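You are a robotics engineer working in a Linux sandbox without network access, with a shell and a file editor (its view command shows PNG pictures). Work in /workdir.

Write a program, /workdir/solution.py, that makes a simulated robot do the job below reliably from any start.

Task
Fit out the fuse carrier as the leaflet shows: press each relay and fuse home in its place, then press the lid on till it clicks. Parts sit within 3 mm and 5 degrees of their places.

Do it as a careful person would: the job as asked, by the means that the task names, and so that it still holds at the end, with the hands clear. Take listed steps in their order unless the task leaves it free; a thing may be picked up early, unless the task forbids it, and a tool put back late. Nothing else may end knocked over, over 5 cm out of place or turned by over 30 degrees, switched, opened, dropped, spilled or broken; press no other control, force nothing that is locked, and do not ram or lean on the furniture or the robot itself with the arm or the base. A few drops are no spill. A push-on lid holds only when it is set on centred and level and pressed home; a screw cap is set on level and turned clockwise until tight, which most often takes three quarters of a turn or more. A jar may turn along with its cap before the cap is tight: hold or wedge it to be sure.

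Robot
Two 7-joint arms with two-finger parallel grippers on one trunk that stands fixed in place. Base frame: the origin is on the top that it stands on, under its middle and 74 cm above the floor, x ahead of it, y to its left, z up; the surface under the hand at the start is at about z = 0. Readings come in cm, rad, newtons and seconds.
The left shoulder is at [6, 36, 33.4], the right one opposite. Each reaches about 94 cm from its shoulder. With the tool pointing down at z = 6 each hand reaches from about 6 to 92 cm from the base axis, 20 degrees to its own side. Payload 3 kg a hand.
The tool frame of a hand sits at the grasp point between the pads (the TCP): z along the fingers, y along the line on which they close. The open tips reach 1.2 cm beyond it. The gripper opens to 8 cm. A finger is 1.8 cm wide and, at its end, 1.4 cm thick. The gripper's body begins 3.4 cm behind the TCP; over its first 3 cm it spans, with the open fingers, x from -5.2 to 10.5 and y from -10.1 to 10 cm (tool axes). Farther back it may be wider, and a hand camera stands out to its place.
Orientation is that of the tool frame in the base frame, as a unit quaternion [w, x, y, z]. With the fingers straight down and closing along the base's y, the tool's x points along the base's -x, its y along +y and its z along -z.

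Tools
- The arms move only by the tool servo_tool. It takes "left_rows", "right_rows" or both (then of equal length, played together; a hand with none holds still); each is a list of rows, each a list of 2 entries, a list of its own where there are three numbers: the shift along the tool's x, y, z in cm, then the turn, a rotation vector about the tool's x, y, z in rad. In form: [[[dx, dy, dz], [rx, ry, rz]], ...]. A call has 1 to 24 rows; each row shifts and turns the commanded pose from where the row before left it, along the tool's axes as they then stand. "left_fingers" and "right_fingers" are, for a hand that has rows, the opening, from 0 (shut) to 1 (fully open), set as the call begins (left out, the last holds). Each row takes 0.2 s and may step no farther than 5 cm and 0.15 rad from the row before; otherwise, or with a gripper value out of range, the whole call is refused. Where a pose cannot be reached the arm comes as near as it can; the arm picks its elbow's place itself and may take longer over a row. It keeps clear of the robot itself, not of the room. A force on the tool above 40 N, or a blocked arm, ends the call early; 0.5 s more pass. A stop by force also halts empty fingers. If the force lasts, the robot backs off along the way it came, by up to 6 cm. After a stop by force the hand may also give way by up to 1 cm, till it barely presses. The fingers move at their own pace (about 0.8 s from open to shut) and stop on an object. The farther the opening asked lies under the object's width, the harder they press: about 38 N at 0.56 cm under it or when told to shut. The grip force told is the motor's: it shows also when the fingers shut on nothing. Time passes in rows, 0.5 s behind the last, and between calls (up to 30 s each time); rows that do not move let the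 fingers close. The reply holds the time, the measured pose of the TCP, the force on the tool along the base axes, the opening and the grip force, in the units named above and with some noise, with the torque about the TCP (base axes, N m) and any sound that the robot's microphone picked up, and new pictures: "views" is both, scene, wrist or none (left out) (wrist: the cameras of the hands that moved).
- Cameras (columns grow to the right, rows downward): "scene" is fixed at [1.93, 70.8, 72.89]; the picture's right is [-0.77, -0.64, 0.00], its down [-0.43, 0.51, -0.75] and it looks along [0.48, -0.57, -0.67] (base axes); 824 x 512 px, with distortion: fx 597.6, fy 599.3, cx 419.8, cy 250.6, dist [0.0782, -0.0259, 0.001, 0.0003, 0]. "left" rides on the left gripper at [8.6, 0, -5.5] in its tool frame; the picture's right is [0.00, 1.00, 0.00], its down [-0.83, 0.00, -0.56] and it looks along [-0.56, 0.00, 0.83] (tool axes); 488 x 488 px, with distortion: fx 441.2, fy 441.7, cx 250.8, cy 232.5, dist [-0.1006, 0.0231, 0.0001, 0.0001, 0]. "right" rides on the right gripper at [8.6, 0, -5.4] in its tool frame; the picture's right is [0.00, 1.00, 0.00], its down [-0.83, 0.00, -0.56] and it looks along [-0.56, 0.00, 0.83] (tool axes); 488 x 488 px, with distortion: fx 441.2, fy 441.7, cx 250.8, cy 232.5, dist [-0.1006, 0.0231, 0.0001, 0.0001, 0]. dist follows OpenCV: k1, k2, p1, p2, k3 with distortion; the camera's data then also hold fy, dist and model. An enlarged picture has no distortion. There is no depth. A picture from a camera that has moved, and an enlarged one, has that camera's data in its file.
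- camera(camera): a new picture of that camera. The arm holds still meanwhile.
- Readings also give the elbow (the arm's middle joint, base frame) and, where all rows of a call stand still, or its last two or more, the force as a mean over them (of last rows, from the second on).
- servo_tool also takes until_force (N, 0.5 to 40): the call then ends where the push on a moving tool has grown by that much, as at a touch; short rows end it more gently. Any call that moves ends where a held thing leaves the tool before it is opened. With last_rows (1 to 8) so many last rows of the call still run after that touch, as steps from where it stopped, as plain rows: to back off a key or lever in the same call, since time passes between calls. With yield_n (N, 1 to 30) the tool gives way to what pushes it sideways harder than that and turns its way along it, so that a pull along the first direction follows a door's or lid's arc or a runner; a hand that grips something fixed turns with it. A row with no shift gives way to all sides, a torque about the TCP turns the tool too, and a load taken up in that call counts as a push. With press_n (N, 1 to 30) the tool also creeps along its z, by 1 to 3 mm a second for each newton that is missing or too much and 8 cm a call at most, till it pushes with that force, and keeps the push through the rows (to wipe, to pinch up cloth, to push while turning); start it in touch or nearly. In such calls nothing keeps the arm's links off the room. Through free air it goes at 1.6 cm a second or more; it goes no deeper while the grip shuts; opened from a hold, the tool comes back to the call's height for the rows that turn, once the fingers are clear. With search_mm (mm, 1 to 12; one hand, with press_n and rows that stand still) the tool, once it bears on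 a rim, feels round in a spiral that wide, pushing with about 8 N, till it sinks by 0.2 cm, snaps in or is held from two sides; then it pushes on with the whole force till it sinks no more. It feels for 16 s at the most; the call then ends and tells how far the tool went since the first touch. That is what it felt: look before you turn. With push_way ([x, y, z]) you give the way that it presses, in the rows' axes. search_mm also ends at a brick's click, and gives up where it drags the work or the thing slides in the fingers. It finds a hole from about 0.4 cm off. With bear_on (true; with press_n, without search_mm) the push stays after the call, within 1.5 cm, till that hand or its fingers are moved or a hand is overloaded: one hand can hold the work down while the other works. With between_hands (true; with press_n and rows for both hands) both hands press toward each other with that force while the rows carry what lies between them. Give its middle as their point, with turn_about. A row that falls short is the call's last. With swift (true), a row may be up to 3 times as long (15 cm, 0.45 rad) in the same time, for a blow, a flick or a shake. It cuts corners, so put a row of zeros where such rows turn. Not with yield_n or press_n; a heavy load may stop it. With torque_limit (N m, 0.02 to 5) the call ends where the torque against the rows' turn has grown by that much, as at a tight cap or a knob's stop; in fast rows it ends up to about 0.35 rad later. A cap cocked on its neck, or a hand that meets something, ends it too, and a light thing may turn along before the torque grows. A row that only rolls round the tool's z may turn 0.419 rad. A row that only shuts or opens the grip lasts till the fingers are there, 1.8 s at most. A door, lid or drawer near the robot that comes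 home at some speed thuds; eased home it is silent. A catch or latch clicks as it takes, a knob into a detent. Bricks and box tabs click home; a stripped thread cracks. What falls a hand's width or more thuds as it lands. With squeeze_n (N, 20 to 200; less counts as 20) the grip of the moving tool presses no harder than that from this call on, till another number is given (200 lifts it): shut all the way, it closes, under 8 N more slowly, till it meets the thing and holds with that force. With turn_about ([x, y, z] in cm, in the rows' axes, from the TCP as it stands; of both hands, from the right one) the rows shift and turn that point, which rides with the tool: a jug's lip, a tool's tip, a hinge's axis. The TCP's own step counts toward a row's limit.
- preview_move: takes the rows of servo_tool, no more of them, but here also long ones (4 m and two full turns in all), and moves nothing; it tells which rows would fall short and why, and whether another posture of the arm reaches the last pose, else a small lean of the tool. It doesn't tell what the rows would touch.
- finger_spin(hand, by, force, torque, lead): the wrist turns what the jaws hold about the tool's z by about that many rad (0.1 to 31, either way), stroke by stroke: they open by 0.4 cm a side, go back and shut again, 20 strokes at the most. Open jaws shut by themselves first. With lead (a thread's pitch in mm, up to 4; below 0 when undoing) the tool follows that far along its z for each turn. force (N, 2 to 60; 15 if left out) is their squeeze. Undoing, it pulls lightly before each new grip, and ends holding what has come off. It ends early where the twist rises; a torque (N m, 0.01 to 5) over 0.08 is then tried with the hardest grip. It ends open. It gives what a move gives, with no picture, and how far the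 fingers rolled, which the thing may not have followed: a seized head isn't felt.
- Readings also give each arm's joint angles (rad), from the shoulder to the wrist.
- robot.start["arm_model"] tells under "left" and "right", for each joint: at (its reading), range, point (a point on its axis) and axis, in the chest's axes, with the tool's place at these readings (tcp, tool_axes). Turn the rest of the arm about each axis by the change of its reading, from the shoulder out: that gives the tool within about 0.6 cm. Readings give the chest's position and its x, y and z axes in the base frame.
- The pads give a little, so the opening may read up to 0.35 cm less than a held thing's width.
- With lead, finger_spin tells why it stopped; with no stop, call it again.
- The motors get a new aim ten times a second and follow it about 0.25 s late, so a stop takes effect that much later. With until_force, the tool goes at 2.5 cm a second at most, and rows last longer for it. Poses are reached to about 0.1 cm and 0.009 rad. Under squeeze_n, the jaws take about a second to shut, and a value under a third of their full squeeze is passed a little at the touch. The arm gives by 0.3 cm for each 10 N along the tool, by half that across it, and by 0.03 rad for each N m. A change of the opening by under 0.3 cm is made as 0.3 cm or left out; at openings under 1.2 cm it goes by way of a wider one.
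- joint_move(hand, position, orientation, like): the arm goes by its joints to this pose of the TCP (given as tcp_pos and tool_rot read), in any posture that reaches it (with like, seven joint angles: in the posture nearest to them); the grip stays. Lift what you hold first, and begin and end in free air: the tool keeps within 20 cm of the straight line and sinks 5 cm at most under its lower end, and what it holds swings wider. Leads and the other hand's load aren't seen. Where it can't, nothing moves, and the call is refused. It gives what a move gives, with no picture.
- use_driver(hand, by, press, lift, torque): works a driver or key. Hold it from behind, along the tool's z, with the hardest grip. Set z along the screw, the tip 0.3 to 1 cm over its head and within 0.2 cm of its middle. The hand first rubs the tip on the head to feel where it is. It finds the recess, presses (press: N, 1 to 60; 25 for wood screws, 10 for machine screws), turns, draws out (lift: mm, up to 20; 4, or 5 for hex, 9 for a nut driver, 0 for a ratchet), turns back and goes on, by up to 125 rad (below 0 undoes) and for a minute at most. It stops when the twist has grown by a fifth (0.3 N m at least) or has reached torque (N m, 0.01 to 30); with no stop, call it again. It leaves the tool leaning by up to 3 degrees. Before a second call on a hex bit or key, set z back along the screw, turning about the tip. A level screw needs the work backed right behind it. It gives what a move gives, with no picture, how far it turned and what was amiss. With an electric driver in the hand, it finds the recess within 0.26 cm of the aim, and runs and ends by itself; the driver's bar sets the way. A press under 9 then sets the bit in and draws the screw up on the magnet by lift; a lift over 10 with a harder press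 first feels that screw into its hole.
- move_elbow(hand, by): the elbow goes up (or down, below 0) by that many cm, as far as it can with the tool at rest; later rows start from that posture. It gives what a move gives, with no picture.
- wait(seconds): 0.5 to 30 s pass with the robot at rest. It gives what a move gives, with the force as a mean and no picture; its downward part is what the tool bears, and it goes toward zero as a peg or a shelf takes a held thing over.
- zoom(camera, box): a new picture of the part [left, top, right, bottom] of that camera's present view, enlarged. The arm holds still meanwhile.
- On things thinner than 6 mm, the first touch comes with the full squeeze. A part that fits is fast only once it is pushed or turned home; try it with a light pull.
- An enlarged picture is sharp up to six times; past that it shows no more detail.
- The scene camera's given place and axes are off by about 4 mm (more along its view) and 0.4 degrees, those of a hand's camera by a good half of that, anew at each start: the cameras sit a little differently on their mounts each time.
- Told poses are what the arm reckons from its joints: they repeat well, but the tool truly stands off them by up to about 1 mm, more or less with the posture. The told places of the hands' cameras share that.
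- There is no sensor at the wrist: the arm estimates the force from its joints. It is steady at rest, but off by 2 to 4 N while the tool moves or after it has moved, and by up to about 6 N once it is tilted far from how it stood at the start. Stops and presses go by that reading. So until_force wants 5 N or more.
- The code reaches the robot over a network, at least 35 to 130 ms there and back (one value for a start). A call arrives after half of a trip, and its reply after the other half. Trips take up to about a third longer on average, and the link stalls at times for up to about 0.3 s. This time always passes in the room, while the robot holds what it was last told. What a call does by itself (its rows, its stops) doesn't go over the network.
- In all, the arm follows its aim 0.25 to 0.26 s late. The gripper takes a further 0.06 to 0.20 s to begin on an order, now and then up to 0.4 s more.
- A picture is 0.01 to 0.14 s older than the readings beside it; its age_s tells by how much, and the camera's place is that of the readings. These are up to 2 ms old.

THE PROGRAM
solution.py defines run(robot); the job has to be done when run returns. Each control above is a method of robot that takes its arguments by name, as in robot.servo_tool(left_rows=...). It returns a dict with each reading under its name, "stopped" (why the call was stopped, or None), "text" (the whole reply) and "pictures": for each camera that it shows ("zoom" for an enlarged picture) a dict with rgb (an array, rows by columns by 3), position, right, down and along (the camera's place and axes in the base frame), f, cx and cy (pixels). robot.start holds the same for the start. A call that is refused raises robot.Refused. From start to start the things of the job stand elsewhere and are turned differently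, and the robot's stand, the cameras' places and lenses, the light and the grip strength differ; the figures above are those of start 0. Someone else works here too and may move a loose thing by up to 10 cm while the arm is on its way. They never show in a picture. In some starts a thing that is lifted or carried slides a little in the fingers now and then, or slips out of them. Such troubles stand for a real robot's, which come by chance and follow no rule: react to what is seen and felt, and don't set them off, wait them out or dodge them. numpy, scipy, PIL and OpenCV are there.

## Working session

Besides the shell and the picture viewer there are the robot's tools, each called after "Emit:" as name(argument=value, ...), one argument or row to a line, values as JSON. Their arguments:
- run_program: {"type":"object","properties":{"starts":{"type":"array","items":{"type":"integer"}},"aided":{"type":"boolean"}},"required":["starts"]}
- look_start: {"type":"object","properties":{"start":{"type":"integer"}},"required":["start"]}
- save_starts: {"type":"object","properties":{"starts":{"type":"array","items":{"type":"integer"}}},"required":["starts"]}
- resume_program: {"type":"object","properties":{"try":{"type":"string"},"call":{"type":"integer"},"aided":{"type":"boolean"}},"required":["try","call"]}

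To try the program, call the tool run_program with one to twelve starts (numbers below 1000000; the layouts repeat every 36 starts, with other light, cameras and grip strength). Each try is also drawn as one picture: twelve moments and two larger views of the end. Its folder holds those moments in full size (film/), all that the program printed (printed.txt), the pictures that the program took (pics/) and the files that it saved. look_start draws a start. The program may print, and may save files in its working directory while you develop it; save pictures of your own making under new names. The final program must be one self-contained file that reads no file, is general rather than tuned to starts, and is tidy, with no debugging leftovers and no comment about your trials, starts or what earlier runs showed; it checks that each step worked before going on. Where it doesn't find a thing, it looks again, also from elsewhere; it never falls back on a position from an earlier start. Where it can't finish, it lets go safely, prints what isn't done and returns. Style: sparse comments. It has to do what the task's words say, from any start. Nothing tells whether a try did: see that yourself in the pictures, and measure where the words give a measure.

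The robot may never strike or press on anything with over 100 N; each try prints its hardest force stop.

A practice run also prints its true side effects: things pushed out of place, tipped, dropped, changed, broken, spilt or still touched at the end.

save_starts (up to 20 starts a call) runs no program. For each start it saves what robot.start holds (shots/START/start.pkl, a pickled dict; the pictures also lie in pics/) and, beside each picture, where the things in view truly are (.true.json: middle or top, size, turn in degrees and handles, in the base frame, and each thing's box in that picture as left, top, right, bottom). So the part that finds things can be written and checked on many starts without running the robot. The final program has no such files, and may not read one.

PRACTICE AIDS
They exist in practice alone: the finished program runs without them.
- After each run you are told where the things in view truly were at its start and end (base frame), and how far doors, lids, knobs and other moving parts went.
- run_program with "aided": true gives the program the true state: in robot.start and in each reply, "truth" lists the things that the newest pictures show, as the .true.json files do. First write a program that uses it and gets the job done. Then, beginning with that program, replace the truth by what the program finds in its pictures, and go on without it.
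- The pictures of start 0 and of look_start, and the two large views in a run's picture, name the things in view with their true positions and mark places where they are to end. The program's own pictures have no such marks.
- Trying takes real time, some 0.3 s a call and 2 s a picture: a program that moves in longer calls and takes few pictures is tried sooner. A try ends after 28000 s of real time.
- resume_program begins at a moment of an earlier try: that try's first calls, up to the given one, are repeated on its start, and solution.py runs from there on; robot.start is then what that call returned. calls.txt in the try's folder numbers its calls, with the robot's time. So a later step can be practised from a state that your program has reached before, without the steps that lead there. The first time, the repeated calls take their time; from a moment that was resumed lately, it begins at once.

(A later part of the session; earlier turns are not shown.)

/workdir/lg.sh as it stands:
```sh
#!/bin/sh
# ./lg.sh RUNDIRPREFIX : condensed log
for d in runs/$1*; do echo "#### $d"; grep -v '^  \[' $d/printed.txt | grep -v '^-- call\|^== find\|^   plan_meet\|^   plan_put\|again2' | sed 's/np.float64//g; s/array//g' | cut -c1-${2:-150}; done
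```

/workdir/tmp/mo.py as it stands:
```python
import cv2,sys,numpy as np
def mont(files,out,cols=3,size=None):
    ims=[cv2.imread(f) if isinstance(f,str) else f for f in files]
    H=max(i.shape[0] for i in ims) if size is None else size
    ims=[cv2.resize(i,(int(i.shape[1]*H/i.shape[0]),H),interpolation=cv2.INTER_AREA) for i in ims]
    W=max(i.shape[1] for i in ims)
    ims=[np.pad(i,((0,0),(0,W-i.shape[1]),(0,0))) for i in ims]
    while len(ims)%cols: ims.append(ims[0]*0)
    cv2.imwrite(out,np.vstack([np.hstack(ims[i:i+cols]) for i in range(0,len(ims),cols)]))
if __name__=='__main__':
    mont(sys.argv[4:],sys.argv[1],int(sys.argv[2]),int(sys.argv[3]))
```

View /workdir/tmp/m.png

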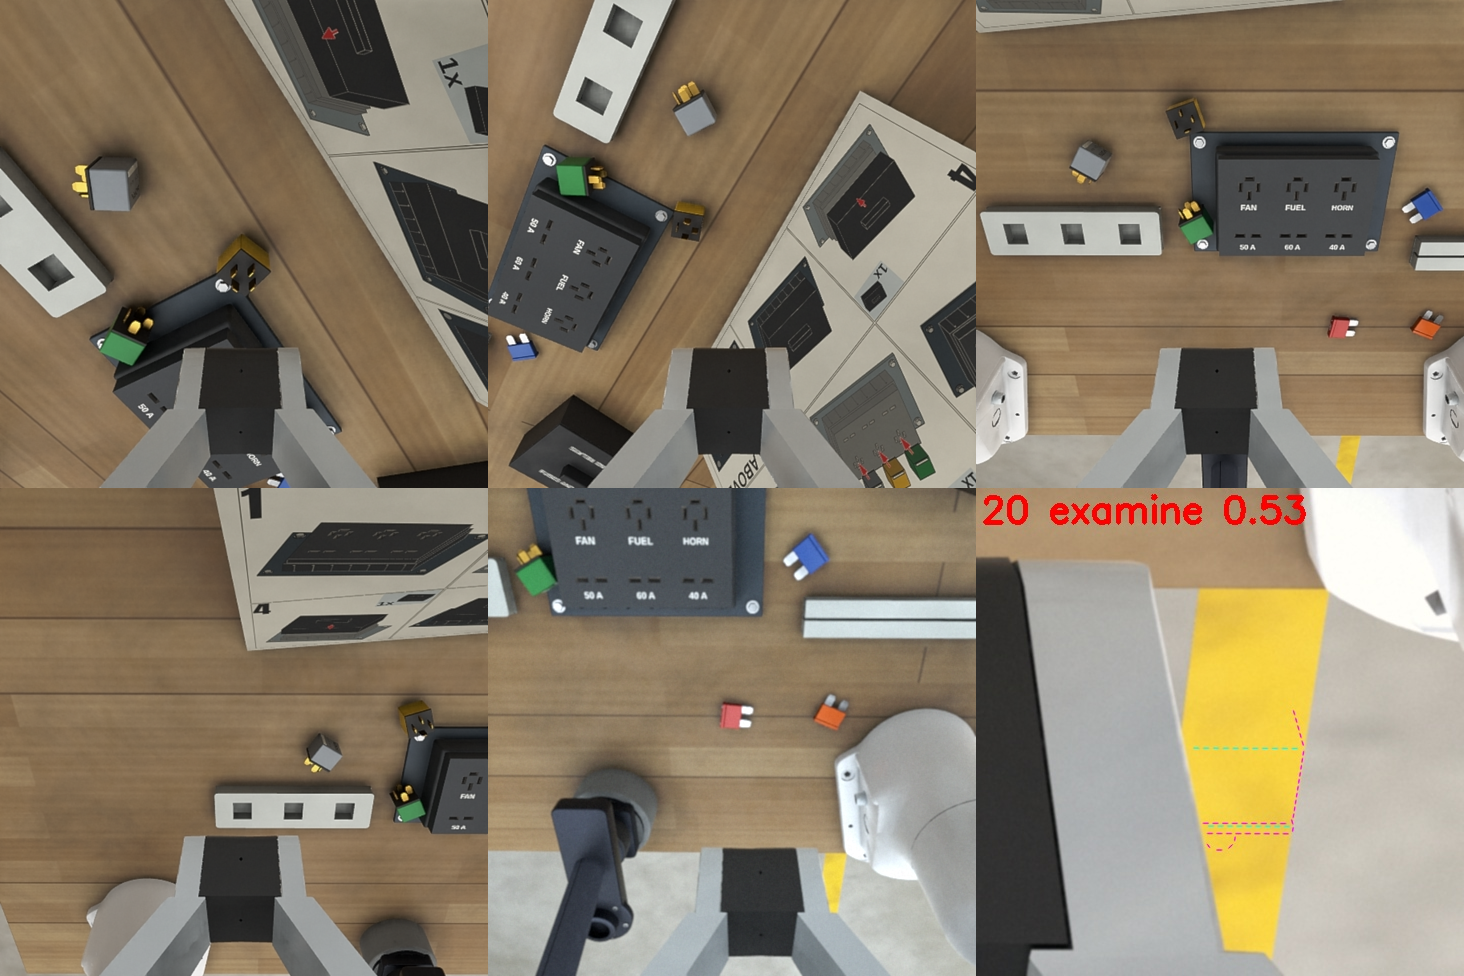

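```bash
cd /workdir && rm -f runs/023_start5/v{1,2,3,4,5,6,7,8,9}[0-9][0-9]*.* runs/023_start5/pics/* ; ./lg.sh 023_start3 130 | grep -v "^   PV\|REFUSED" | head -230
```

```text
#### runs/023_start3
== survey
   #9 examine yellow r0.93 [ 27.2  -22.72   1.85] tilt 97 | err [-0.1  -0.12 -0.05] tilt 98
   #11 examine orange r1.05 [ 33.71 -23.21   0.42] tilt 90 | err [-0.19 -0.11  0.02] tilt 87
== pick_up yellow FUEL relay
   plan_pick 1.0s ('left', (5.2), ([ 26.2 , -23.39,   3.24]), 13, (4.4))
   #12 again yellow r0.79 [ 27.28 -22.69   1.8 ] tilt 98 | err [-0.02 -0.09 -0.1 ] tilt 98
   plan_pick 0.7s ('left', (5.0), ([ 26.28, -23.37,   3.15]), 13, (4.4))
   #13 held yellow r0.74 [ 28.65 -21.79   8.9 ] tilt 97 | err [-0.05 -0.09 -0.1 ] tilt 98 | slid [ 0.02 -0.02 -0.37] [ 2.89 -0.76 
== hand_over yellow FUEL relay
   #14 held yellow r0.58 [23.83  8.82 21.48] tilt 18 | err [-0.07 -0.08  0.08] tilt 20 | slid [-0.05  0.01 -0.17] [-3.37  0.13  0.
   #15 offer yellow r1.01 [23.96  8.89 21.28] tilt 20 | err [ 0.06 -0.01 -0.12] tilt 20
   #16 held yellow r0.97 [23.88  8.93 21.11] tilt 20 | err [-0.02  0.03 -0.19] tilt 20 | slid [ 0.08  0.02 -0.15] [ 0.19 -0.38 -0.
== insert yellow FUEL relay
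   #17 held yellow r0.99 [ 27.2  -12.09   9.87] tilt 1 | err [-0.    0.01 -0.13] tilt 1 | slid [ 0.02 -0.04 -0.03] [ 0.07  0.39 -0
   carrier right 6 [ 24.9  -12.04   4.33] [-0.02  0.04  0.11]
   #19 seated yellow r1.04 [ 27.27 -12.03   5.13] tilt 2 | err [-0.13 -0.03 -0.07] tilt 0
   #21 examine green r0.81 [28.62  7.38  1.33] tilt 90 | err [-0.08 -0.12 -0.07] tilt 90
   #22 examine grey r0.08 [20.45  4.56  3.  ] tilt 90 | err [ 8.75 15.26  1.6 ] tilt 90
   #23 examine grey r0.18 [21.06 16.56  3.01] tilt 90 | err [ 9.36 27.26  1.61] tilt 90
   #24 examine grey r0.11 [21.5  11.2   3.52] tilt 95 | err [ 9.8  21.9   2.12] tilt 90
== pick_up green FAN relay
   plan_pick 2.1s ('right', (1.3), ([28.74,  7.41,  2.19]), 15, (4.4))
   #25 again green r0.86 [28.72  7.46  1.2 ] tilt 90 | err [ 0.02 -0.04 -0.2 ] tilt 90
   plan_pick 1.4s ('right', (1.2), ([28.8 ,  7.49,  2.11]), 15, (4.4))
   #26 held green r0.55 [26.82  6.9   8.34] tilt 91 | err [-0.08 -0.   -0.06] tilt 90 | slid [ 0.01 -0.05  0.01] [-1.5   0.07  0.2
== hand_over green FAN relay
   #27 held green r0.39 [23.78 -8.85 21.76] tilt 13 | err [-0.12  0.05 -0.04] tilt 14 | slid [0.01 0.04 0.06] [ 1.7  -0.14 -0.06]
   #28 offer green r1.00 [23.95 -9.01 21.68] tilt 14 | err [ 0.05 -0.11 -0.12] tilt 14
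   #29 held green r1.05 [23.98 -9.01 21.68] tilt 14 | err [ 0.08 -0.01 -0.12] tilt 14 | slid [ 0.02 -0.07 -0.  ] [0.22 0.23 0.2 ]
== insert green FAN relay
   #30 held green r1.06 [27.33 -7.45  9.88] tilt 0 | err [ 0.03 -0.05 -0.12] tilt 0 | slid [0.05 0.03 0.02] [ 0.14 -0.3   0.02]
   carrier left 0 [ 25.02 -12.04   4.33] [-0.02  0.04  0.11]
   #32 seated green r0.83 [27.34 -7.43  5.03] tilt 2 | err [-0.06 -0.03 -0.17] tilt 0
   #34 examine grey r0.35 [ 46.53 -24.71   1.4 ] tilt 90 | err [ 34.83 -14.01   0.  ] tilt 90
   #36 examine grey r0.95 [ 11.79 -10.67   1.38] tilt 90 | err [ 0.09  0.03 -0.02] tilt 90
   #37 examine red r1.06 [ 11.1  -20.85   0.4 ] tilt 90 | err [ 0.    0.05 -0.  ] tilt 87
== pick_up grey HORN relay
   plan_pick 1.8s ('right', (2.3), ([ 11.62, -11.11,   2.57]), 15, (4.4))
   #38 again grey r-0.54 [ 11.81 -10.69   1.39] tilt 90 | err [ 7.21 -1.59 -0.01] tilt 90
Trying again: the grey HORN relay is not where it was
   #40 examine grey r0.72 [ 2.12 -8.73  1.38] tilt 90 | err [-0.08 -0.13 -0.02] tilt 90
== pick_up grey HORN relay
   plan_pick 2.5s ('left', (6.0), ([ 2.16, -9.44,  2.62]), 17, (4.4))
   #41 again grey r0.93 [ 2.12 -8.51  1.39] tilt 91 | err [-0.08  0.09 -0.01] tilt 90
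   plan_pick 1.6s ('left', (5.7), ([ 2.16, -9.22,  2.62]), 17, (4.4))
   #42 held grey r0.53 [ 1.93 -8.41  8.06] tilt 90 | err [-0.07  0.09  0.16] tilt 90 | slid [ 0.    0.07 -0.03] [-0.04  0.   -0.03
== put_down grey HORN relay
   #44 examine grey r0.93 [39.77 27.52  1.42] tilt 90 | err [0.07 0.02 0.02] tilt 90
== pick_up grey HORN relay
   plan_pick 1.8s ('right', (1.2), ([39.79, 27.57,  1.99]), 20, (4.4))
   #45 again grey r0.85 [39.63 27.46  1.28] tilt 90 | err [-0.07 -0.04 -0.12] tilt 90
   plan_pick 0.7s ('right', (1.0), ([39.81, 27.77,  1.88]), 20, (4.4))
   #46 held grey r0.78 [38.34 25.2   8.29] tilt 90 | err [-0.06  0.   -0.11] tilt 90 | slid [ 0.01 -0.09  0.11] [-0.7  -0.05 -0.11
== hand_over grey HORN relay
   #47 held grey r0.27 [23.92 -8.98 20.68] tilt 47 | err [ 0.12 -0.08 -1.02] tilt 30 | slid [ 0.02 -0.   -0.95] [-17.18  -0.3   -0
   #48 offer grey r0.85 [23.86 -8.87 21.67] tilt 30 | err [ 0.06  0.03 -0.03] tilt 30
   #49 held grey r0.82 [23.91 -8.96 21.63] tilt 30 | err [ 0.01 -0.06 -0.07] tilt 30 | slid [-0.05 -0.06 -0.08] [-0.3   0.68 -0.12
== insert grey HORN relay
   #50 held grey r0.09 [ 27.36 -16.61   9.85] tilt 1 | err [-0.04 -0.01 -0.05] tilt 0 | slid [ 0.05 -0.01  0.02] [-0.04 -0.86  0.0
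Trying again: the grey HORN relay cannot be made out in the hand
   #51 held grey r0.06 [ 27.36 -16.61   9.86] tilt 1 | err [-0.04 -0.01 -0.04] tilt 0 | slid [ 0.04 -0.01  0.02] [-0.05 -0.93  0.0
== insert grey HORN relay
   #52 held grey r0.07 [ 27.36 -16.61   9.86] tilt 1 | err [-0.04 -0.01 -0.04] tilt 0 | slid [ 0.04 -0.01  0.02] [-0.04 -0.92  0.0
Trying again: the grey HORN relay cannot be made out in the hand
   #53 held grey r0.07 [ 27.37 -16.61   9.85] tilt 1 | err [-0.03 -0.01 -0.05] tilt 0 | slid [ 0.05 -0.01  0.01] [-0.05 -0.92  0.0
== insert grey HORN relay
   #54 held grey r0.10 [ 27.37 -16.61   9.85] tilt 1 | err [-0.03 -0.01 -0.05] tilt 0 | slid [ 0.05 -0.01  0.01] [-0.04 -0.89  0.0
Trying again: the grey HORN relay cannot be made out in the hand
   #55 held grey r0.09 [ 27.37 -16.61   9.85] tilt 1 | err [-0.03 -0.01 -0.05] tilt 0 | slid [ 0.05 -0.01  0.01] [-0.05 -0.9   0.0
== insert grey HORN relay
   #56 held grey r0.10 [ 27.36 -16.61   9.85] tilt 1 | err [-0.04 -0.01 -0.05] tilt 0 | slid [ 0.04 -0.01  0.01] [-0.03 -0.88  0.0
Trying again: the grey HORN relay cannot be made out in the hand
== put_down grey HORN relay
   #58 examine grey r0.73 [40.11 28.05  1.85] tilt 0 | err [ 0.11 -0.05 -0.05] tilt 0
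== pick_up grey HORN relay
   plan_pick 0.3s ('right', (0.7), ([40.1 , 28.06,  2.73]), 0, (4.4))
   #59 again grey r0.53 [40.02 28.09  1.73] tilt 0 | err [ 0.02 -0.01 -0.17] tilt 0
   plan_pick 0.3s ('right', (0.4), ([40.04, 28.07,  2.65]), 0, (4.4))
   #60 held grey r0.31 [39.98 28.04  8.69] tilt 1 | err [-0.02  0.04 -0.11] tilt 0 | slid [ 0.02  0.08 -0.06] [-0.88 -0.02 -0.18]
== put_down grey HORN relay
   #62 examine grey r0.42 [34.66 27.93  1.42] tilt 90 | err [-1.24 -0.07 -0.48] tilt 0
== pick_up grey HORN relay
   plan_pick 0.8s ('right', (1.3), ([34.78, 27.94,  1.95]), 15, (4.4))
   #63 again grey r0.33 [34.77 28.02  1.47] tilt 90 | err [-1.13  0.02 -0.43] tilt 0
   plan_pick 0.3s ('right', (0.8), ([35.62, 28.03,  1.91]), 15, (4.4))
   #64 held grey r0.45 [33.55 27.83  9.19] tilt 97 | err [-0.55 -0.07  0.49] tilt 0 | slid [ 0.99 -0.01  0.24] [-0.08 -7.18  0.07]
== hand_over grey HORN relay
   #65 held grey r0.33 [23.81 -8.82 21.55] tilt 22 | err [ 0.61 -0.42 -0.35] tilt 67 | slid [-0.02 -0.   -0.12] [ 0.03  7.65 -0.02
   #66 offer grey r0.59 [24.09 -9.02 22.2 ] tilt 28 | err [ 0.89 -0.62  0.3 ] tilt 67
== put_down grey HORN relay
   #68 examine grey r0.70 [32.52 24.    1.85] tilt 0 | err [ 0.12  0.   -0.05] tilt 0
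== pick_up grey HORN relay
   plan_pick 0.4s ('right', (0.4), ([32.53, 24.  ,  2.73]), 0, (4.4))
   #69 again grey r0.60 [32.37 24.    1.68] tilt 0 | err [-0.03 -0.   -0.22] tilt 0
   plan_pick 0.4s ('right', (0.4), ([32.41, 23.99,  2.64]), 0, (4.4))
   #70 held grey r0.42 [32.37 24.    8.71] tilt 0 | err [-0.03  0.   -0.19] tilt 0 | slid [ 0.01 -0.05 -0.06] [ 0.27 -0.23 -0.27]
== put_down grey HORN relay
   #72 examine grey r0.85 [31.98 27.85  1.9 ] tilt 1 | err [-0.02 -0.15 -0.  ] tilt 0
== pick_up grey HORN relay
   plan_pick 0.3s ('right', (0.5), ([31.98, 27.83,  2.77]), 1, (4.4))
   #73 again grey r0.81 [31.94 27.92  1.79] tilt 2 | err [-0.06 -0.08 -0.11] tilt 0
   plan_pick 0.3s ('right', (0.4), ([31.94, 27.89,  2.68]), 0, (4.4))
   #74 held grey r0.65 [31.89 27.98  8.7 ] tilt 1 | err [-0.01 -0.02 -0.1 ] tilt 0 | slid [-0.02 -0.08 -0.12] [ 1.24  0.21 -0.05]
== put_down grey HORN relay
   #76 examine grey r0.89 [35.93 27.95  1.89] tilt 0 | err [-0.17 -0.15 -0.01] tilt 0
== pick_up grey HORN relay
   plan_pick 0.3s ('right', (0.5), ([35.92, 27.95,  2.77]), 0, (4.4))
   #77 again grey r0.95 [36.01 28.01  1.79] tilt 2 | err [-0.09 -0.09 -0.11] tilt 0
   plan_pick 0.3s ('right', (0.4), ([35.99, 28.  ,  2.67]), 0, (4.4))
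   #78 held grey r1.00 [36.   27.97  8.86] tilt 2 | err [-0.1  -0.03 -0.14] tilt 1 | slid [-0.04  0.02 -0.06] [1.27 0.24 0.05]
== put_down grey HORN relay
   #80 examine grey r0.85 [35.94 27.95  1.87] tilt 0 | err [-0.16 -0.15 -0.03] tilt 0
== pick_up grey HORN relay
   plan_pick 0.3s ('right', (0.5), ([35.93, 27.94,  2.75]), 0, (4.4))
   #81 again grey r0.97 [35.94 28.03  1.82] tilt 2 | err [-0.16 -0.07 -0.08] tilt 0
   plan_pick 0.3s ('right', (0.5), ([35.93, 28.04,  2.69]), 0, (4.4))
   #82 held grey r0.95 [35.92 28.09  8.74] tilt 1 | err [-0.08 -0.01 -0.16] tilt 0 | slid [ 0.01 -0.07 -0.09] [ 1.17 -0.    0.01]
== put_down grey HORN relay
   #84 examine grey r0.46 [37.26 32.04  1.42] tilt 90 | err [ 1.06  0.04 -0.48] tilt 0
== pick_up grey HORN relay
   plan_pick 0.7s ('right', (1.0), ([36.85, 32.05,  2.01]), 20, (4.4))
   #85 again grey r0.22 [37.23 32.03  1.54] tilt 89 | err [ 1.03  0.03 -0.36] tilt 0
Trying again: the grey HORN relay is not where it was
   #87 examine grey r0.79 [36.13 31.79  1.89] tilt 1 | err [-0.07 -0.21 -0.01] tilt 0
== pick_up grey HORN relay
   plan_pick 0.3s ('right', (0.6), ([36.13, 31.77,  2.79]), 1, (4.4))
   #88 again grey r0.94 [36.01 31.94  1.83] tilt 2 | err [-0.19 -0.06 -0.07] tilt 0
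   plan_pick 0.3s ('right', (0.5), ([36.  , 31.94,  2.7 ]), 0, (4.4))
Trying again: the grey HORN relay has slipped out
   #90 examine grey r0.85 [40.65 31.88  1.38] tilt 90 | err [-0.15 -0.12 -0.02] tilt 90
== pick_up grey HORN relay
   plan_pick 1.1s ('right', (1.1), ([40.76, 31.93,  2.24]), 15, (4.4))
   #91 again grey r0.79 [40.73 31.94  1.27] tilt 90 | err [-0.07 -0.06 -0.13] tilt 90
   plan_pick 0.6s ('right', (1.0), ([41.04, 32.1 ,  1.89]), 20, (4.4))
   #92 held grey r0.74 [38.41 30.85  8.31] tilt 90 | err [-0.09  0.05 -0.09] tilt 90 | slid [0.02 0.03 0.14] [ 0.74 -0.26 -0.15]
== hand_over grey HORN relay
Trying again: the right arm could not travel: the right arm did not arrive (stopped (right hand): the held thing left the tool; th
Trying again: the grey HORN relay has slipped out
   #95 examine grey r0.29 [22.82 17.26  3.14] tilt 77 | err [-6.58 -3.74  1.74] tilt 90
   #96 examine grey r0.77 [29.42 20.88  1.38] tilt 90 | err [ 0.02 -0.12 -0.02] tilt 90
== pick_up grey HORN relay
   plan_pick 0.6s ('right', (0.9), ([28.96, 20.73,  1.89]), 15, (4.4))
   #97 again grey r0.93 [29.3  21.03  1.29] tilt 91 | err [-0.1   0.03 -0.11] tilt 90
   plan_pick 0.3s ('right', (0.7), ([28.87, 20.89,  1.83]), 15, (4.4))
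   #98 held grey r0.75 [31.07 21.59  8.31] tilt 90 | err [-0.13 -0.01 -0.19] tilt 90 | slid [ 0.04 -0.01  0.05] [-0.06 -0.04 -0.16
== hand_over grey HORN relay
   #99 held grey r0.44 [26.94  0.09 19.71] tilt 15 | err [-0.06  0.09 -0.09] tilt 15 | slid [-0.06 -0.01 -0.04] [-0.19  0.31  0.36
   #100 offer grey r0.87 [27.02  0.07 19.69] tilt 15 | err [ 0.02  0.07 -0.01] tilt 15
   #101 held grey r1.14 [27.    0.12 19.64] tilt 15 | err [ 0.    0.02 -0.06] tilt 15 | slid [ 0.02 -0.   -0.04] [ 1.05 -0.44  0.1
== insert grey HORN relay
   #102 held grey r0.61 [ 27.35 -16.67   9.87] tilt 1 | err [ 0.05 -0.07 -0.03] tilt 1 | slid [ 0.04 -0.04  0.01] [-1.1   0.02 -0.
   carrier left 3 [ 25.03 -12.06   4.39] [-0.03 -0.02  0.14]
   #104 seated grey r0.47 [ 27.45 -16.62   5.15] tilt 2 | err [ 0.05 -0.02 -0.05] tilt 1
   #106 examine blue r1.15 [10.7   2.83  0.38] tilt 90 | err [ 0.1   0.03 -0.02] tilt 87
== pick_up blue 60 A fuse
   plan_pick 0.4s ('right', (6.7), ([11.3 ,  3.07,  1.54]), 15, (4.5))
   #107 again blue r1.02 [10.6   2.78  0.3 ] tilt 88 | err [-0.   -0.02 -0.1 ] tilt 87
   plan_pick 0.2s ('right', (6.1), ([11.28,  3.04,  1.54]), 16, (4.5))
   #108 held blue r0.80 [12.47  3.48  7.49] tilt 88 | err [ 0.07 -0.02 -0.11] tilt 87 | slid [0.04 0.02 0.02] [-0.11 -1.42  0.03]
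== hand_over blue 60 A fuse
   #109 held blue r0.45 [32.93  0.22 22.52] tilt 16 | err [-0.07  0.02 -0.08] tilt 15 | slid [-0.01 -0.05  0.06] [-0.15  0.76 -0.3
   #110 offer blue r1.08 [32.98  0.14 22.57] tilt 16 | err [-0.02 -0.06 -0.03] tilt 15
   #111 held blue r0.78 [32.95  0.16 22.5 ] tilt 17 | err [-0.05 -0.04 -0.1 ] tilt 16 | slid [ 0.01  0.02 -0.04] [ 0.75  0.26 -0.1
== insert blue 60 A fuse
   #112 held blue r0.77 [ 22.25 -12.06   9.64] tilt 0 | err [ 0.05  0.04 -0.06] tilt 1 | slid [-0.01  0.03 -0.  ] [-0.02  0.26 -0.
   carrier left 5 [ 25.01 -12.01   4.37] [-0.02  0.12  0.34]
   #114 seated blue r0.90 [ 22.23 -12.03   4.87] tilt 0 | err [ 0.03 -0.03 -0.03] tilt 1
   #116 examine red r1.23 [ 11.01 -20.89   0.38] tilt 90 | err [-0.09  0.01 -0.02] tilt 87
== pick_up red 50 A fuse
   plan_pick 0.2s ('right', (8.3), ([ 12.4 , -20.44,   1.48]), 10, (4.5))
   plan_drag 2.2s [-1.5  2.6  0. ]
== drag red 50 A fuse
   #117 again red r0.94 [ 11.   -21.07   0.26] tilt 86 | err [-0.1  -0.17 -0.14] tilt 87
   #119 examine red r1.23 [  9.52 -18.36   0.39] tilt 90 | err [-0.08  0.04 -0.01] tilt 87
== pick_up red 50 A fuse
   plan_pick 0.3s ('left', (6.9), ([ 10.48, -18.05,   1.64]), 30, (4.5))
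   #120 again red r1.26 [  9.52 -18.41   0.26] tilt 89 | err [-0.08 -0.01 -0.14] tilt 87
   plan_pick 0.2s ('left', (6.9), ([ 10.48, -18.09,   1.61]), 30, (4.5))
   #121 held red r1.22 [ 13.31 -17.11   7.27] tilt 90 | err [ 0.01 -0.01 -0.03] tilt 87 | slid [0.02 0.02 0.02] [-0.08  0.14  0.11
== put_down red 50 A fuse
Trying again: the left arm could not travel: the left arm did not arrive (stopped (left hand): the held thing left the tool; the c
Trying again: the red 50 A fuse has slipped out
   #125 examine red r0.84 [38.76 -4.08  0.44] tilt 90 | err [-0.34 -0.08  0.04] tilt 87
== pick_up red 50 A fuse
   plan_pick 0.1s None
   plan_drag 0.5s [-8.49  8.49  0.  ]
== drag red 50 A fuse
   #126 again red r1.06 [39.03 -4.11  0.1 ] tilt 89 | err [-0.07 -0.11 -0.3 ] tilt 87
   #128 examine red r0.88 [30.84  4.24  0.41] tilt 89 | err [ 0.04 -0.06  0.01] tilt 87
== pick_up red 50 A fuse
   plan_pick 0.5s ('right', (3.9), ([30.73,  4.64,  1.57]), 16, (4.5))
   #129 again red r0.98 [30.72  4.28  0.3 ] tilt 89 | err [-0.08 -0.02 -0.1 ] tilt 87
   plan_pick 0.3s ('right', (3.6), ([30.64,  4.61,  1.54]), 15, (4.5))
   #130 held red r0.70 [31.16  2.48  7.13] tilt 88 | err [-0.04 -0.02 -0.07] tilt 87 | slid [0.08 0.05 0.15] [ 0.38 -2.37  0.36]
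== hand_over red 50 A fuse
   #131 held red r0.56 [32.97  0.07 22.38] tilt 16 | err [-0.13  0.07 -0.12] tilt 14 | slid [-0.03 -0.   -0.08] [ 0.08  0.68 -0.05
   #132 offer red r1.12 [33.06  0.02 22.46] tilt 16 | err [-0.04  0.02 -0.04] tilt 14
   #133 held red r0.78 [33.1   0.01 22.39] tilt 16 | err [-0.    0.01 -0.11] tilt 14 | slid [ 0.01 -0.03 -0.07] [ 0.25 -0.25 -0.03
== insert red 50 A fuse
Trying again: the left arm could not travel: the left arm did not arrive (stopped (left hand): the held thing left the tool; the c
Trying again: the red 50 A fuse has slipped out
   #135 examine red r0.87 [28.52  8.13  0.43] tilt 90 | err [0.12 0.13 0.03] tilt 87
== pick_up red 50 A fuse
   plan_pick 0.7s ('right', (3.3), ([28.14,  7.96,  1.58]), 15, (4.5))
   #136 again red r1.02 [28.4   8.05  0.33] tilt 89 | err [ 0.    0.05 -0.07] tilt 87
   plan_pick 0.4s ('right', (3.0), ([28.09,  7.9 ,  1.54]), 15, (4.5))
   #137 held red r0.99 [30.13  8.88  7.21] tilt 88 | err [-0.07 -0.02 -0.09] tilt 87 | slid [ 0.1  -0.07  0.02] [-0.48 -1.74 -0.06
== hand_over red 50 A fuse
   #138 held red r0.65 [23.92 -8.97 21.45] tilt 15 | err [-0.08  0.03 -0.15] tilt 15 | slid [-0.01  0.02 -0.02] [ 0.3  -0.15  0.22
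   #139 offer red r1.07 [24.06 -9.12 21.45] tilt 16 | err [ 0.06 -0.12 -0.15] tilt 15
   #140 held red r0.67 [24.08 -9.16 21.43] tilt 16 | err [ 0.08 -0.06 -0.07] tilt 15 | slid [-0.05  0.03 -0.04] [ 0.2  -0.03 -0.42
== insert red 50 A fuse
   #141 held red r0.79 [22.26 -7.55  9.67] tilt 1 | err [-0.04  0.05 -0.13] tilt 2 | slid [ 0.05 -0.07  0.04] [-0.81 -0.32  0.39]
   carrier left 4 [ 24.97 -11.96   4.37] [0.03 0.01 0.31]
   #143 seated red r1.03 [22.16 -7.43  4.81] tilt 0 | err [-0.04 -0.03 -0.09] tilt 0
   #145 examine orange r1.01 [ 33.81 -23.2    0.41] tilt 89 | err [-0.09 -0.1   0.01] tilt 87
== pick_up orange 40 A fuse
   plan_pick 0.1s ('left', (7.5), ([ 34.41, -23.21,   1.71]), 1, (3.5))
   #146 again orange r1.10 [ 33.82 -23.18   0.3 ] tilt 87 | err [-0.08 -0.08 -0.1 ] tilt 87
   plan_pick 0.2s ('left', (7.7), ([ 34.44, -23.19,   1.57]), 1, (3.5))
   #147 held orange r1.13 [ 33.77 -23.19   7.41] tilt 87 | err [-0.03  0.01 -0.09] tilt 87 | slid [-0.   -0.02  0.03] [ 0.37  0.35
== put_down orange 40 A fuse
   #149 examine orange r1.07 [39.47 27.61  0.41] tilt 89 | err [-0.03 -0.09  0.01] tilt 87
== pick_up orange 40 A fuse
   plan_pick 0.6s ('right', (2.5), ([39.81, 27.81,  1.57]), 16, (4.5))
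   #150 again orange r0.92 [39.35 27.66  0.32] tilt 89 | err [-0.15 -0.04 -0.08] tilt 87
   plan_pick 0.2s ('right', (2.2), ([39.63, 27.83,  1.55]), 15, (4.5))
   #151 held orange r0.66 [37.57 26.7   7.31] tilt 89 | err [-0.13  0.   -0.09] tilt 87 | slid [0.12 0.01 0.04] [ 0.24 -0.47  0.05
== hand_over orange 40 A fuse
```

```bash
cd /workdir && ./lg.sh 023_start9 130 | grep -v "^   PV\|REFUSED\|plan_pick" | head -120; d=runs/023_start3; python tmp/mo.py tmp/m.png 4 380 $d/r047_held.jpg $d/r050_held.jpg $d/v050.png $d/r060_held.jpg $d/r062_examine.jpg $d/r063_again.jpg $d/r102_held.jpg $d/r104_seated.jpg $d/v031.png $d/r027_held.jpg $d/r084_examine.jpg $d/r042_held.jpg
```

```text
#### runs/023_start9
== survey
   #9 examine yellow r0.98 [13.39 -7.04  1.42] tilt 90 | err [-0.01 -0.04  0.02] tilt 90
== pick_up yellow FUEL relay
   #10 again yellow r-0.54 [13.3  -7.12  1.46] tilt 90 | err [ 5.4  -2.32  0.06] tilt 90
Trying again: the yellow FUEL relay is not where it was
   #12 examine yellow r0.86 [ 7.97 -4.61  1.37] tilt 90 | err [ 0.07  0.19 -0.03] tilt 90
   #13 examine grey r0.62 [-0.72 -2.98  1.41] tilt 90 | err [ -7.02 -18.78   0.01] tilt 90
== pick_up yellow FUEL relay
   #14 again yellow r0.88 [ 7.85 -4.63  1.36] tilt 90 | err [-0.05  0.17 -0.04] tilt 90
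   #15 held yellow r1.09 [14.77 -9.06  8.6 ] tilt 90 | err [-0.03  0.04 -0.1 ] tilt 90 | slid [ 0.03 -0.16  0.13] [ 0.18  0.63 -0.
== hand_over yellow FUEL relay
   #16 held yellow r1.16 [23.53  8.72 21.44] tilt 50 | err [-0.07  0.02  0.04] tilt 50 | slid [ 0.   -0.02 -0.02] [-0.17  0.25 -0.
   #17 offer yellow r1.06 [23.65  8.63 21.42] tilt 50 | err [ 0.05 -0.07  0.02] tilt 50
   #18 held yellow r1.04 [23.66  8.79 21.46] tilt 51 | err [-0.04  0.09 -0.04] tilt 50 | slid [ 0.16  0.01 -0.05] [-0.1  -2.47 -0.
== insert yellow FUEL relay
   #19 held yellow r1.03 [32.24 -7.   10.01] tilt 1 | err [0.04 0.   0.01] tilt 2 | slid [-0.07  0.    0.07] [ 0.16  1.   -0.01]
   carrier right 6 [29.95 -7.05  4.46] [0.06 0.05 0.57]
   #21 seated yellow r1.04 [32.38 -6.98  5.25] tilt 1 | err [-0.02  0.02  0.05] tilt 1
   #23 examine green r0.69 [17.88 10.13  1.38] tilt 90 | err [-0.02  0.03 -0.02] tilt 90
   #24 examine grey r0.77 [ 6.15 15.65  1.39] tilt 90 | err [-0.15 -0.15 -0.01] tilt 90
== pick_up green FAN relay
   #25 again green r0.74 [17.93 10.09  1.42] tilt 91 | err [ 0.03 -0.01  0.02] tilt 90
   #26 held green r0.70 [19.57 10.69  8.33] tilt 91 | err [-0.03 -0.01  0.03] tilt 90 | slid [-0.   -0.04 -0.04] [-0.23 -0.2   0.1
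== hand_over green FAN relay
   #27 held green r0.15 [23.85 -8.96 21.81] tilt 14 | err [-0.15  0.04  0.11] tilt 15 | slid [-0.02  0.01  0.09] [1.06 0.   0.07]
   #28 offer green r0.95 [24.09 -8.93 21.62] tilt 15 | err [ 0.09  0.07 -0.08] tilt 15
   #29 held green r0.98 [24.01 -8.89 21.58] tilt 15 | err [ 0.01  0.01 -0.12] tilt 15 | slid [-0.02 -0.03 -0.02] [ 0.06  0.73 -0.2
== insert green FAN relay
   #30 held green r0.93 [32.22 -2.4   9.99] tilt 2 | err [ 0.02  0.1  -0.11] tilt 0 | slid [-0.09  0.06 -0.03] [ 0.22  2.05 -0.03]
   carrier left 1 [30.07 -6.81  4.41] [0.08 0.03 0.55]
   #32 seated green r0.79 [32.4  -2.35  5.1 ] tilt 1 | err [-0.    0.05 -0.1 ] tilt 1
   #34 examine grey r1.04 [ 6.36 15.88  1.39] tilt 90 | err [ 0.06  0.08 -0.01] tilt 90
== pick_up grey HORN relay
   #35 again grey r0.68 [ 6.34 15.68  1.42] tilt 90 | err [ 0.04 -0.12  0.02] tilt 90
   #36 again grey r0.80 [ 6.22 15.76  1.44] tilt 91 | err [-0.08 -0.04  0.04] tilt 90
   #37 held grey r0.98 [14.09 13.52  8.4 ] tilt 89 | err [-0.01  0.02  0.  ] tilt 90 | slid [0.02 0.01 0.  ] [1.62 0.04 0.02]
== hand_over grey HORN relay
   #38 held grey r0.98 [23.83 -8.64 21.73] tilt 30 | err [-0.07  0.06  0.13] tilt 31 | slid [-0.01 -0.05  0.04] [0.72 0.03 0.11]
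   #39 offer grey r0.81 [24.01 -8.65 21.53] tilt 31 | err [ 0.11  0.05 -0.07] tilt 31
   #40 held grey r0.58 [24.   -8.67 21.5 ] tilt 31 | err [ 0.1  -0.07 -0.1 ] tilt 31 | slid [-0.02 -0.03 -0.04] [ 0.   -0.17 -0.26
== insert grey HORN relay
   #41 held grey r0.06 [ 32.38 -11.6   10.  ] tilt 0 | err [ 0.08  0.   -0.1 ] tilt 0 | slid [0.04 0.02 0.03] [ 0.19 -0.31 -0.05]
Trying again: the grey HORN relay cannot be made out in the hand
   #42 held grey r0.05 [ 32.38 -11.6    9.99] tilt 0 | err [ 0.08  0.   -0.11] tilt 0 | slid [0.04 0.02 0.02] [ 0.19 -0.35 -0.06]
== insert grey HORN relay
   #43 held grey r0.05 [ 32.38 -11.6   10.  ] tilt 0 | err [ 0.08  0.   -0.1 ] tilt 0 | slid [0.04 0.02 0.03] [ 0.2  -0.34 -0.06]
Trying again: the grey HORN relay cannot be made out in the hand
   #44 held grey r0.04 [ 32.39 -11.6    9.99] tilt 0 | err [ 0.09  0.   -0.11] tilt 0 | slid [0.05 0.02 0.02] [ 0.2  -0.36 -0.05]
== insert grey HORN relay
   #45 held grey r0.08 [ 32.38 -11.6    9.99] tilt 0 | err [ 0.08  0.   -0.11] tilt 0 | slid [0.04 0.02 0.02] [ 0.2  -0.39 -0.06]
Trying again: the grey HORN relay cannot be made out in the hand
   #46 held grey r0.06 [ 32.38 -11.6    9.99] tilt 0 | err [ 0.08  0.   -0.11] tilt 0 | slid [0.04 0.02 0.02] [ 0.19 -0.35 -0.06]
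== insert grey HORN relay
   #47 held grey r0.03 [ 32.38 -11.6   10.  ] tilt 0 | err [ 0.08  0.   -0.1 ] tilt 0 | slid [0.04 0.02 0.03] [ 0.19 -0.24 -0.05]
Trying again: the grey HORN relay cannot be made out in the hand
== put_down grey HORN relay
   #49 examine grey r0.81 [36.03 31.94  1.9 ] tilt 0 | err [-0.07  0.04  0.  ] tilt 0
== pick_up grey HORN relay
   #50 again grey r0.70 [36.11 31.89  2.01] tilt 2 | err [ 0.01 -0.01  0.11] tilt 0
Trying again: the grey HORN relay has slipped out
   #52 examine grey r0.69 [39.79 43.65  1.43] tilt 90 | err [-0.11  0.05  0.03] tilt 90
== pick_up grey HORN relay
   #53 again grey r0.58 [39.92 43.7   1.35] tilt 90 | err [ 0.02  0.1  -0.05] tilt 90
   #54 held grey r0.36 [38.94 46.1   8.34] tilt 90 | err [-0.06 -0.   -0.06] tilt 90 | slid [-0.02  0.09  0.02] [-0.6   0.07  0.13
== hand_over grey HORN relay
   #55 held grey r0.18 [23.77  8.87 21.81] tilt 15 | err [-0.13 -0.03  0.01] tilt 15 | slid [-0.    0.05  0.1 ] [ 0.35  0.02 -0.03
   #56 offer grey r0.79 [23.92  8.85 21.79] tilt 15 | err [ 0.02 -0.05 -0.01] tilt 15
   #57 held grey r0.62 [23.94  8.84 21.82] tilt 16 | err [ 0.04 -0.16  0.12] tilt 15 | slid [-0.05 -0.01  0.04] [-0.06  2.68 -0.21
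== insert grey HORN relay
   #58 held grey r0.83 [ 32.07 -11.58   9.86] tilt 7 | err [-0.33  0.02  0.26] tilt 2 | slid [-0.41  0.   -0.14] [0.21 6.41 0.11]
   carrier right 4 [29.88 -7.04  4.49] [0.03 0.12 0.56]
   #60 seated grey r0.73 [ 32.22 -11.59   5.32] tilt 2 | err [-0.08  0.01  0.12] tilt 3
   #62 examine blue r1.07 [32.54  4.75  0.66] tilt 77 | err [-0.06 -0.05  0.06] tilt 77
== pick_up blue 60 A fuse
   plan_drag 1.9s [1.55 5.8  0.  ]
== drag blue 60 A fuse
   #63 again blue r0.98 [32.49  4.97  0.31] tilt 77 | err [-0.11  0.17 -0.29] tilt 77
   #65 examine blue r1.07 [33.88  9.4   0.41] tilt 90 | err [-0.02 -0.1   0.01] tilt 87
== pick_up blue 60 A fuse
   #66 again blue r1.00 [33.91  9.51  0.46] tilt 89 | err [0.01 0.01 0.06] tilt 87
   #67 held blue r0.73 [35.13 11.18  7.69] tilt 88 | err [0.03 0.08 0.09] tilt 87 | slid [-0.02  0.01 -0.  ] [-0.07 -1.37 -0.15]
== hand_over blue 60 A fuse
   #68 held blue r0.34 [32.93  0.09 22.59] tilt 15 | err [-0.07 -0.01 -0.01] tilt 14 | slid [ 0.01 -0.03  0.08] [-0.28  0.41 -0.36
   #69 offer blue r1.07 [32.99  0.1  22.55] tilt 15 | err [-0.01 -0.   -0.05] tilt 14
   #70 held blue r0.76 [33.    0.04 22.47] tilt 15 | err [-0.1  -0.06 -0.03] tilt 14 | slid [ 0.03  0.03 -0.08] [ 0.98 -0.34 -0.2 
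== insert blue 60 A fuse
   #71 held blue r0.67 [27.06 -7.14  9.76] tilt 1 | err [-0.04  0.16 -0.04] tilt 1 | slid [-0.04 -0.05  0.01] [-0.16  0.4   0.19]
   carrier left 5 [29.99 -6.94  4.39] [-0.02  0.1  -0.29]
   #73 seated blue r0.95 [27.22 -6.9   4.84] tilt 1 | err [ 0.02  0.1  -0.06] tilt 0
   #75 examine red r1.19 [ 15.47 -24.48   0.39] tilt 90 | err [-0.03  0.12 -0.01] tilt 87
== pick_up red 50 A fuse
   plan_drag 4.0s [-2.33  8.69  0.  ]
== drag red 50 A fuse
   #78 examine red r0.98 [ 13.23 -15.77   0.42] tilt 90 | err [0.03 0.13 0.02] tilt 87
== pick_up red 50 A fuse
   #79 again red r0.99 [ 13.22 -15.83   0.34] tilt 90 | err [ 0.02  0.07 -0.06] tilt 87
   #80 held red r0.86 [ 11.79 -14.65   7.33] tilt 89 | err [-0.01  0.05 -0.07] tilt 87 | slid [0.09 0.   0.1 ] [ 0.05 -1.22  0.23]
== hand_over red 50 A fuse
   #81 held red r0.70 [32.98 -0.13 22.38] tilt 15 | err [-0.02 -0.03 -0.02] tilt 14 | slid [ 0.04 -0.01 -0.01] [-0.19  0.21  0.02]
   #82 offer red r1.15 [32.98 -0.07 22.48] tilt 15 | err [-0.02  0.03  0.08] tilt 14
   #83 held red r0.74 [33.03 -0.05 22.44] tilt 14 | err [0.03 0.05 0.04] tilt 14 | slid [-0.03  0.02 -0.05] [-0.16 -0.11 -0.23]
== insert red 50 A fuse
   #84 held red r0.76 [27.23 -2.32  9.62] tilt 1 | err [-0.07 -0.02  0.02] tilt 0 | slid [ 0.04  0.03 -0.03] [ 0.55 -0.02  0.34]
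   carrier right 4 [30.   -7.04  4.48] [ 0.02 -0.1   0.6 ]
   #86 seated red r0.99 [27.19 -2.47  4.96] tilt 1 | err [-0.01 -0.07  0.06] tilt 0
the left arm has no posture for that place
   #88 examine orange r1.05 [ 17.13 -41.02   0.45] tilt 89 | err [-0.07 -0.22  0.05] tilt 87
== pick_up orange 40 A fuse
   plan_drag 1.6s [ -2.72 -10.14   0.  ]
== drag orange 40 A fuse
Trying again: the right arm has no posture for that place
   #90 examine orange r1.04 [ 17.13 -41.02   0.45] tilt 89 | err [-0.07 -0.22  0.05] tilt 87
== pick_up orange 40 A fuse
   plan_drag 1.5s [ -2.72 -10.14   0.  ]
== drag orange 40 A fuse
Trying again: the right arm has no posture for that place
   #92 examine orange r1.04 [ 17.13 -41.02   0.45] tilt 89 | err [-0.07 -0.22  0.05] tilt 87
== pick_up orange 40 A fuse
   plan_drag 1.5s [ -2.72 -10.14   0.  ]
```

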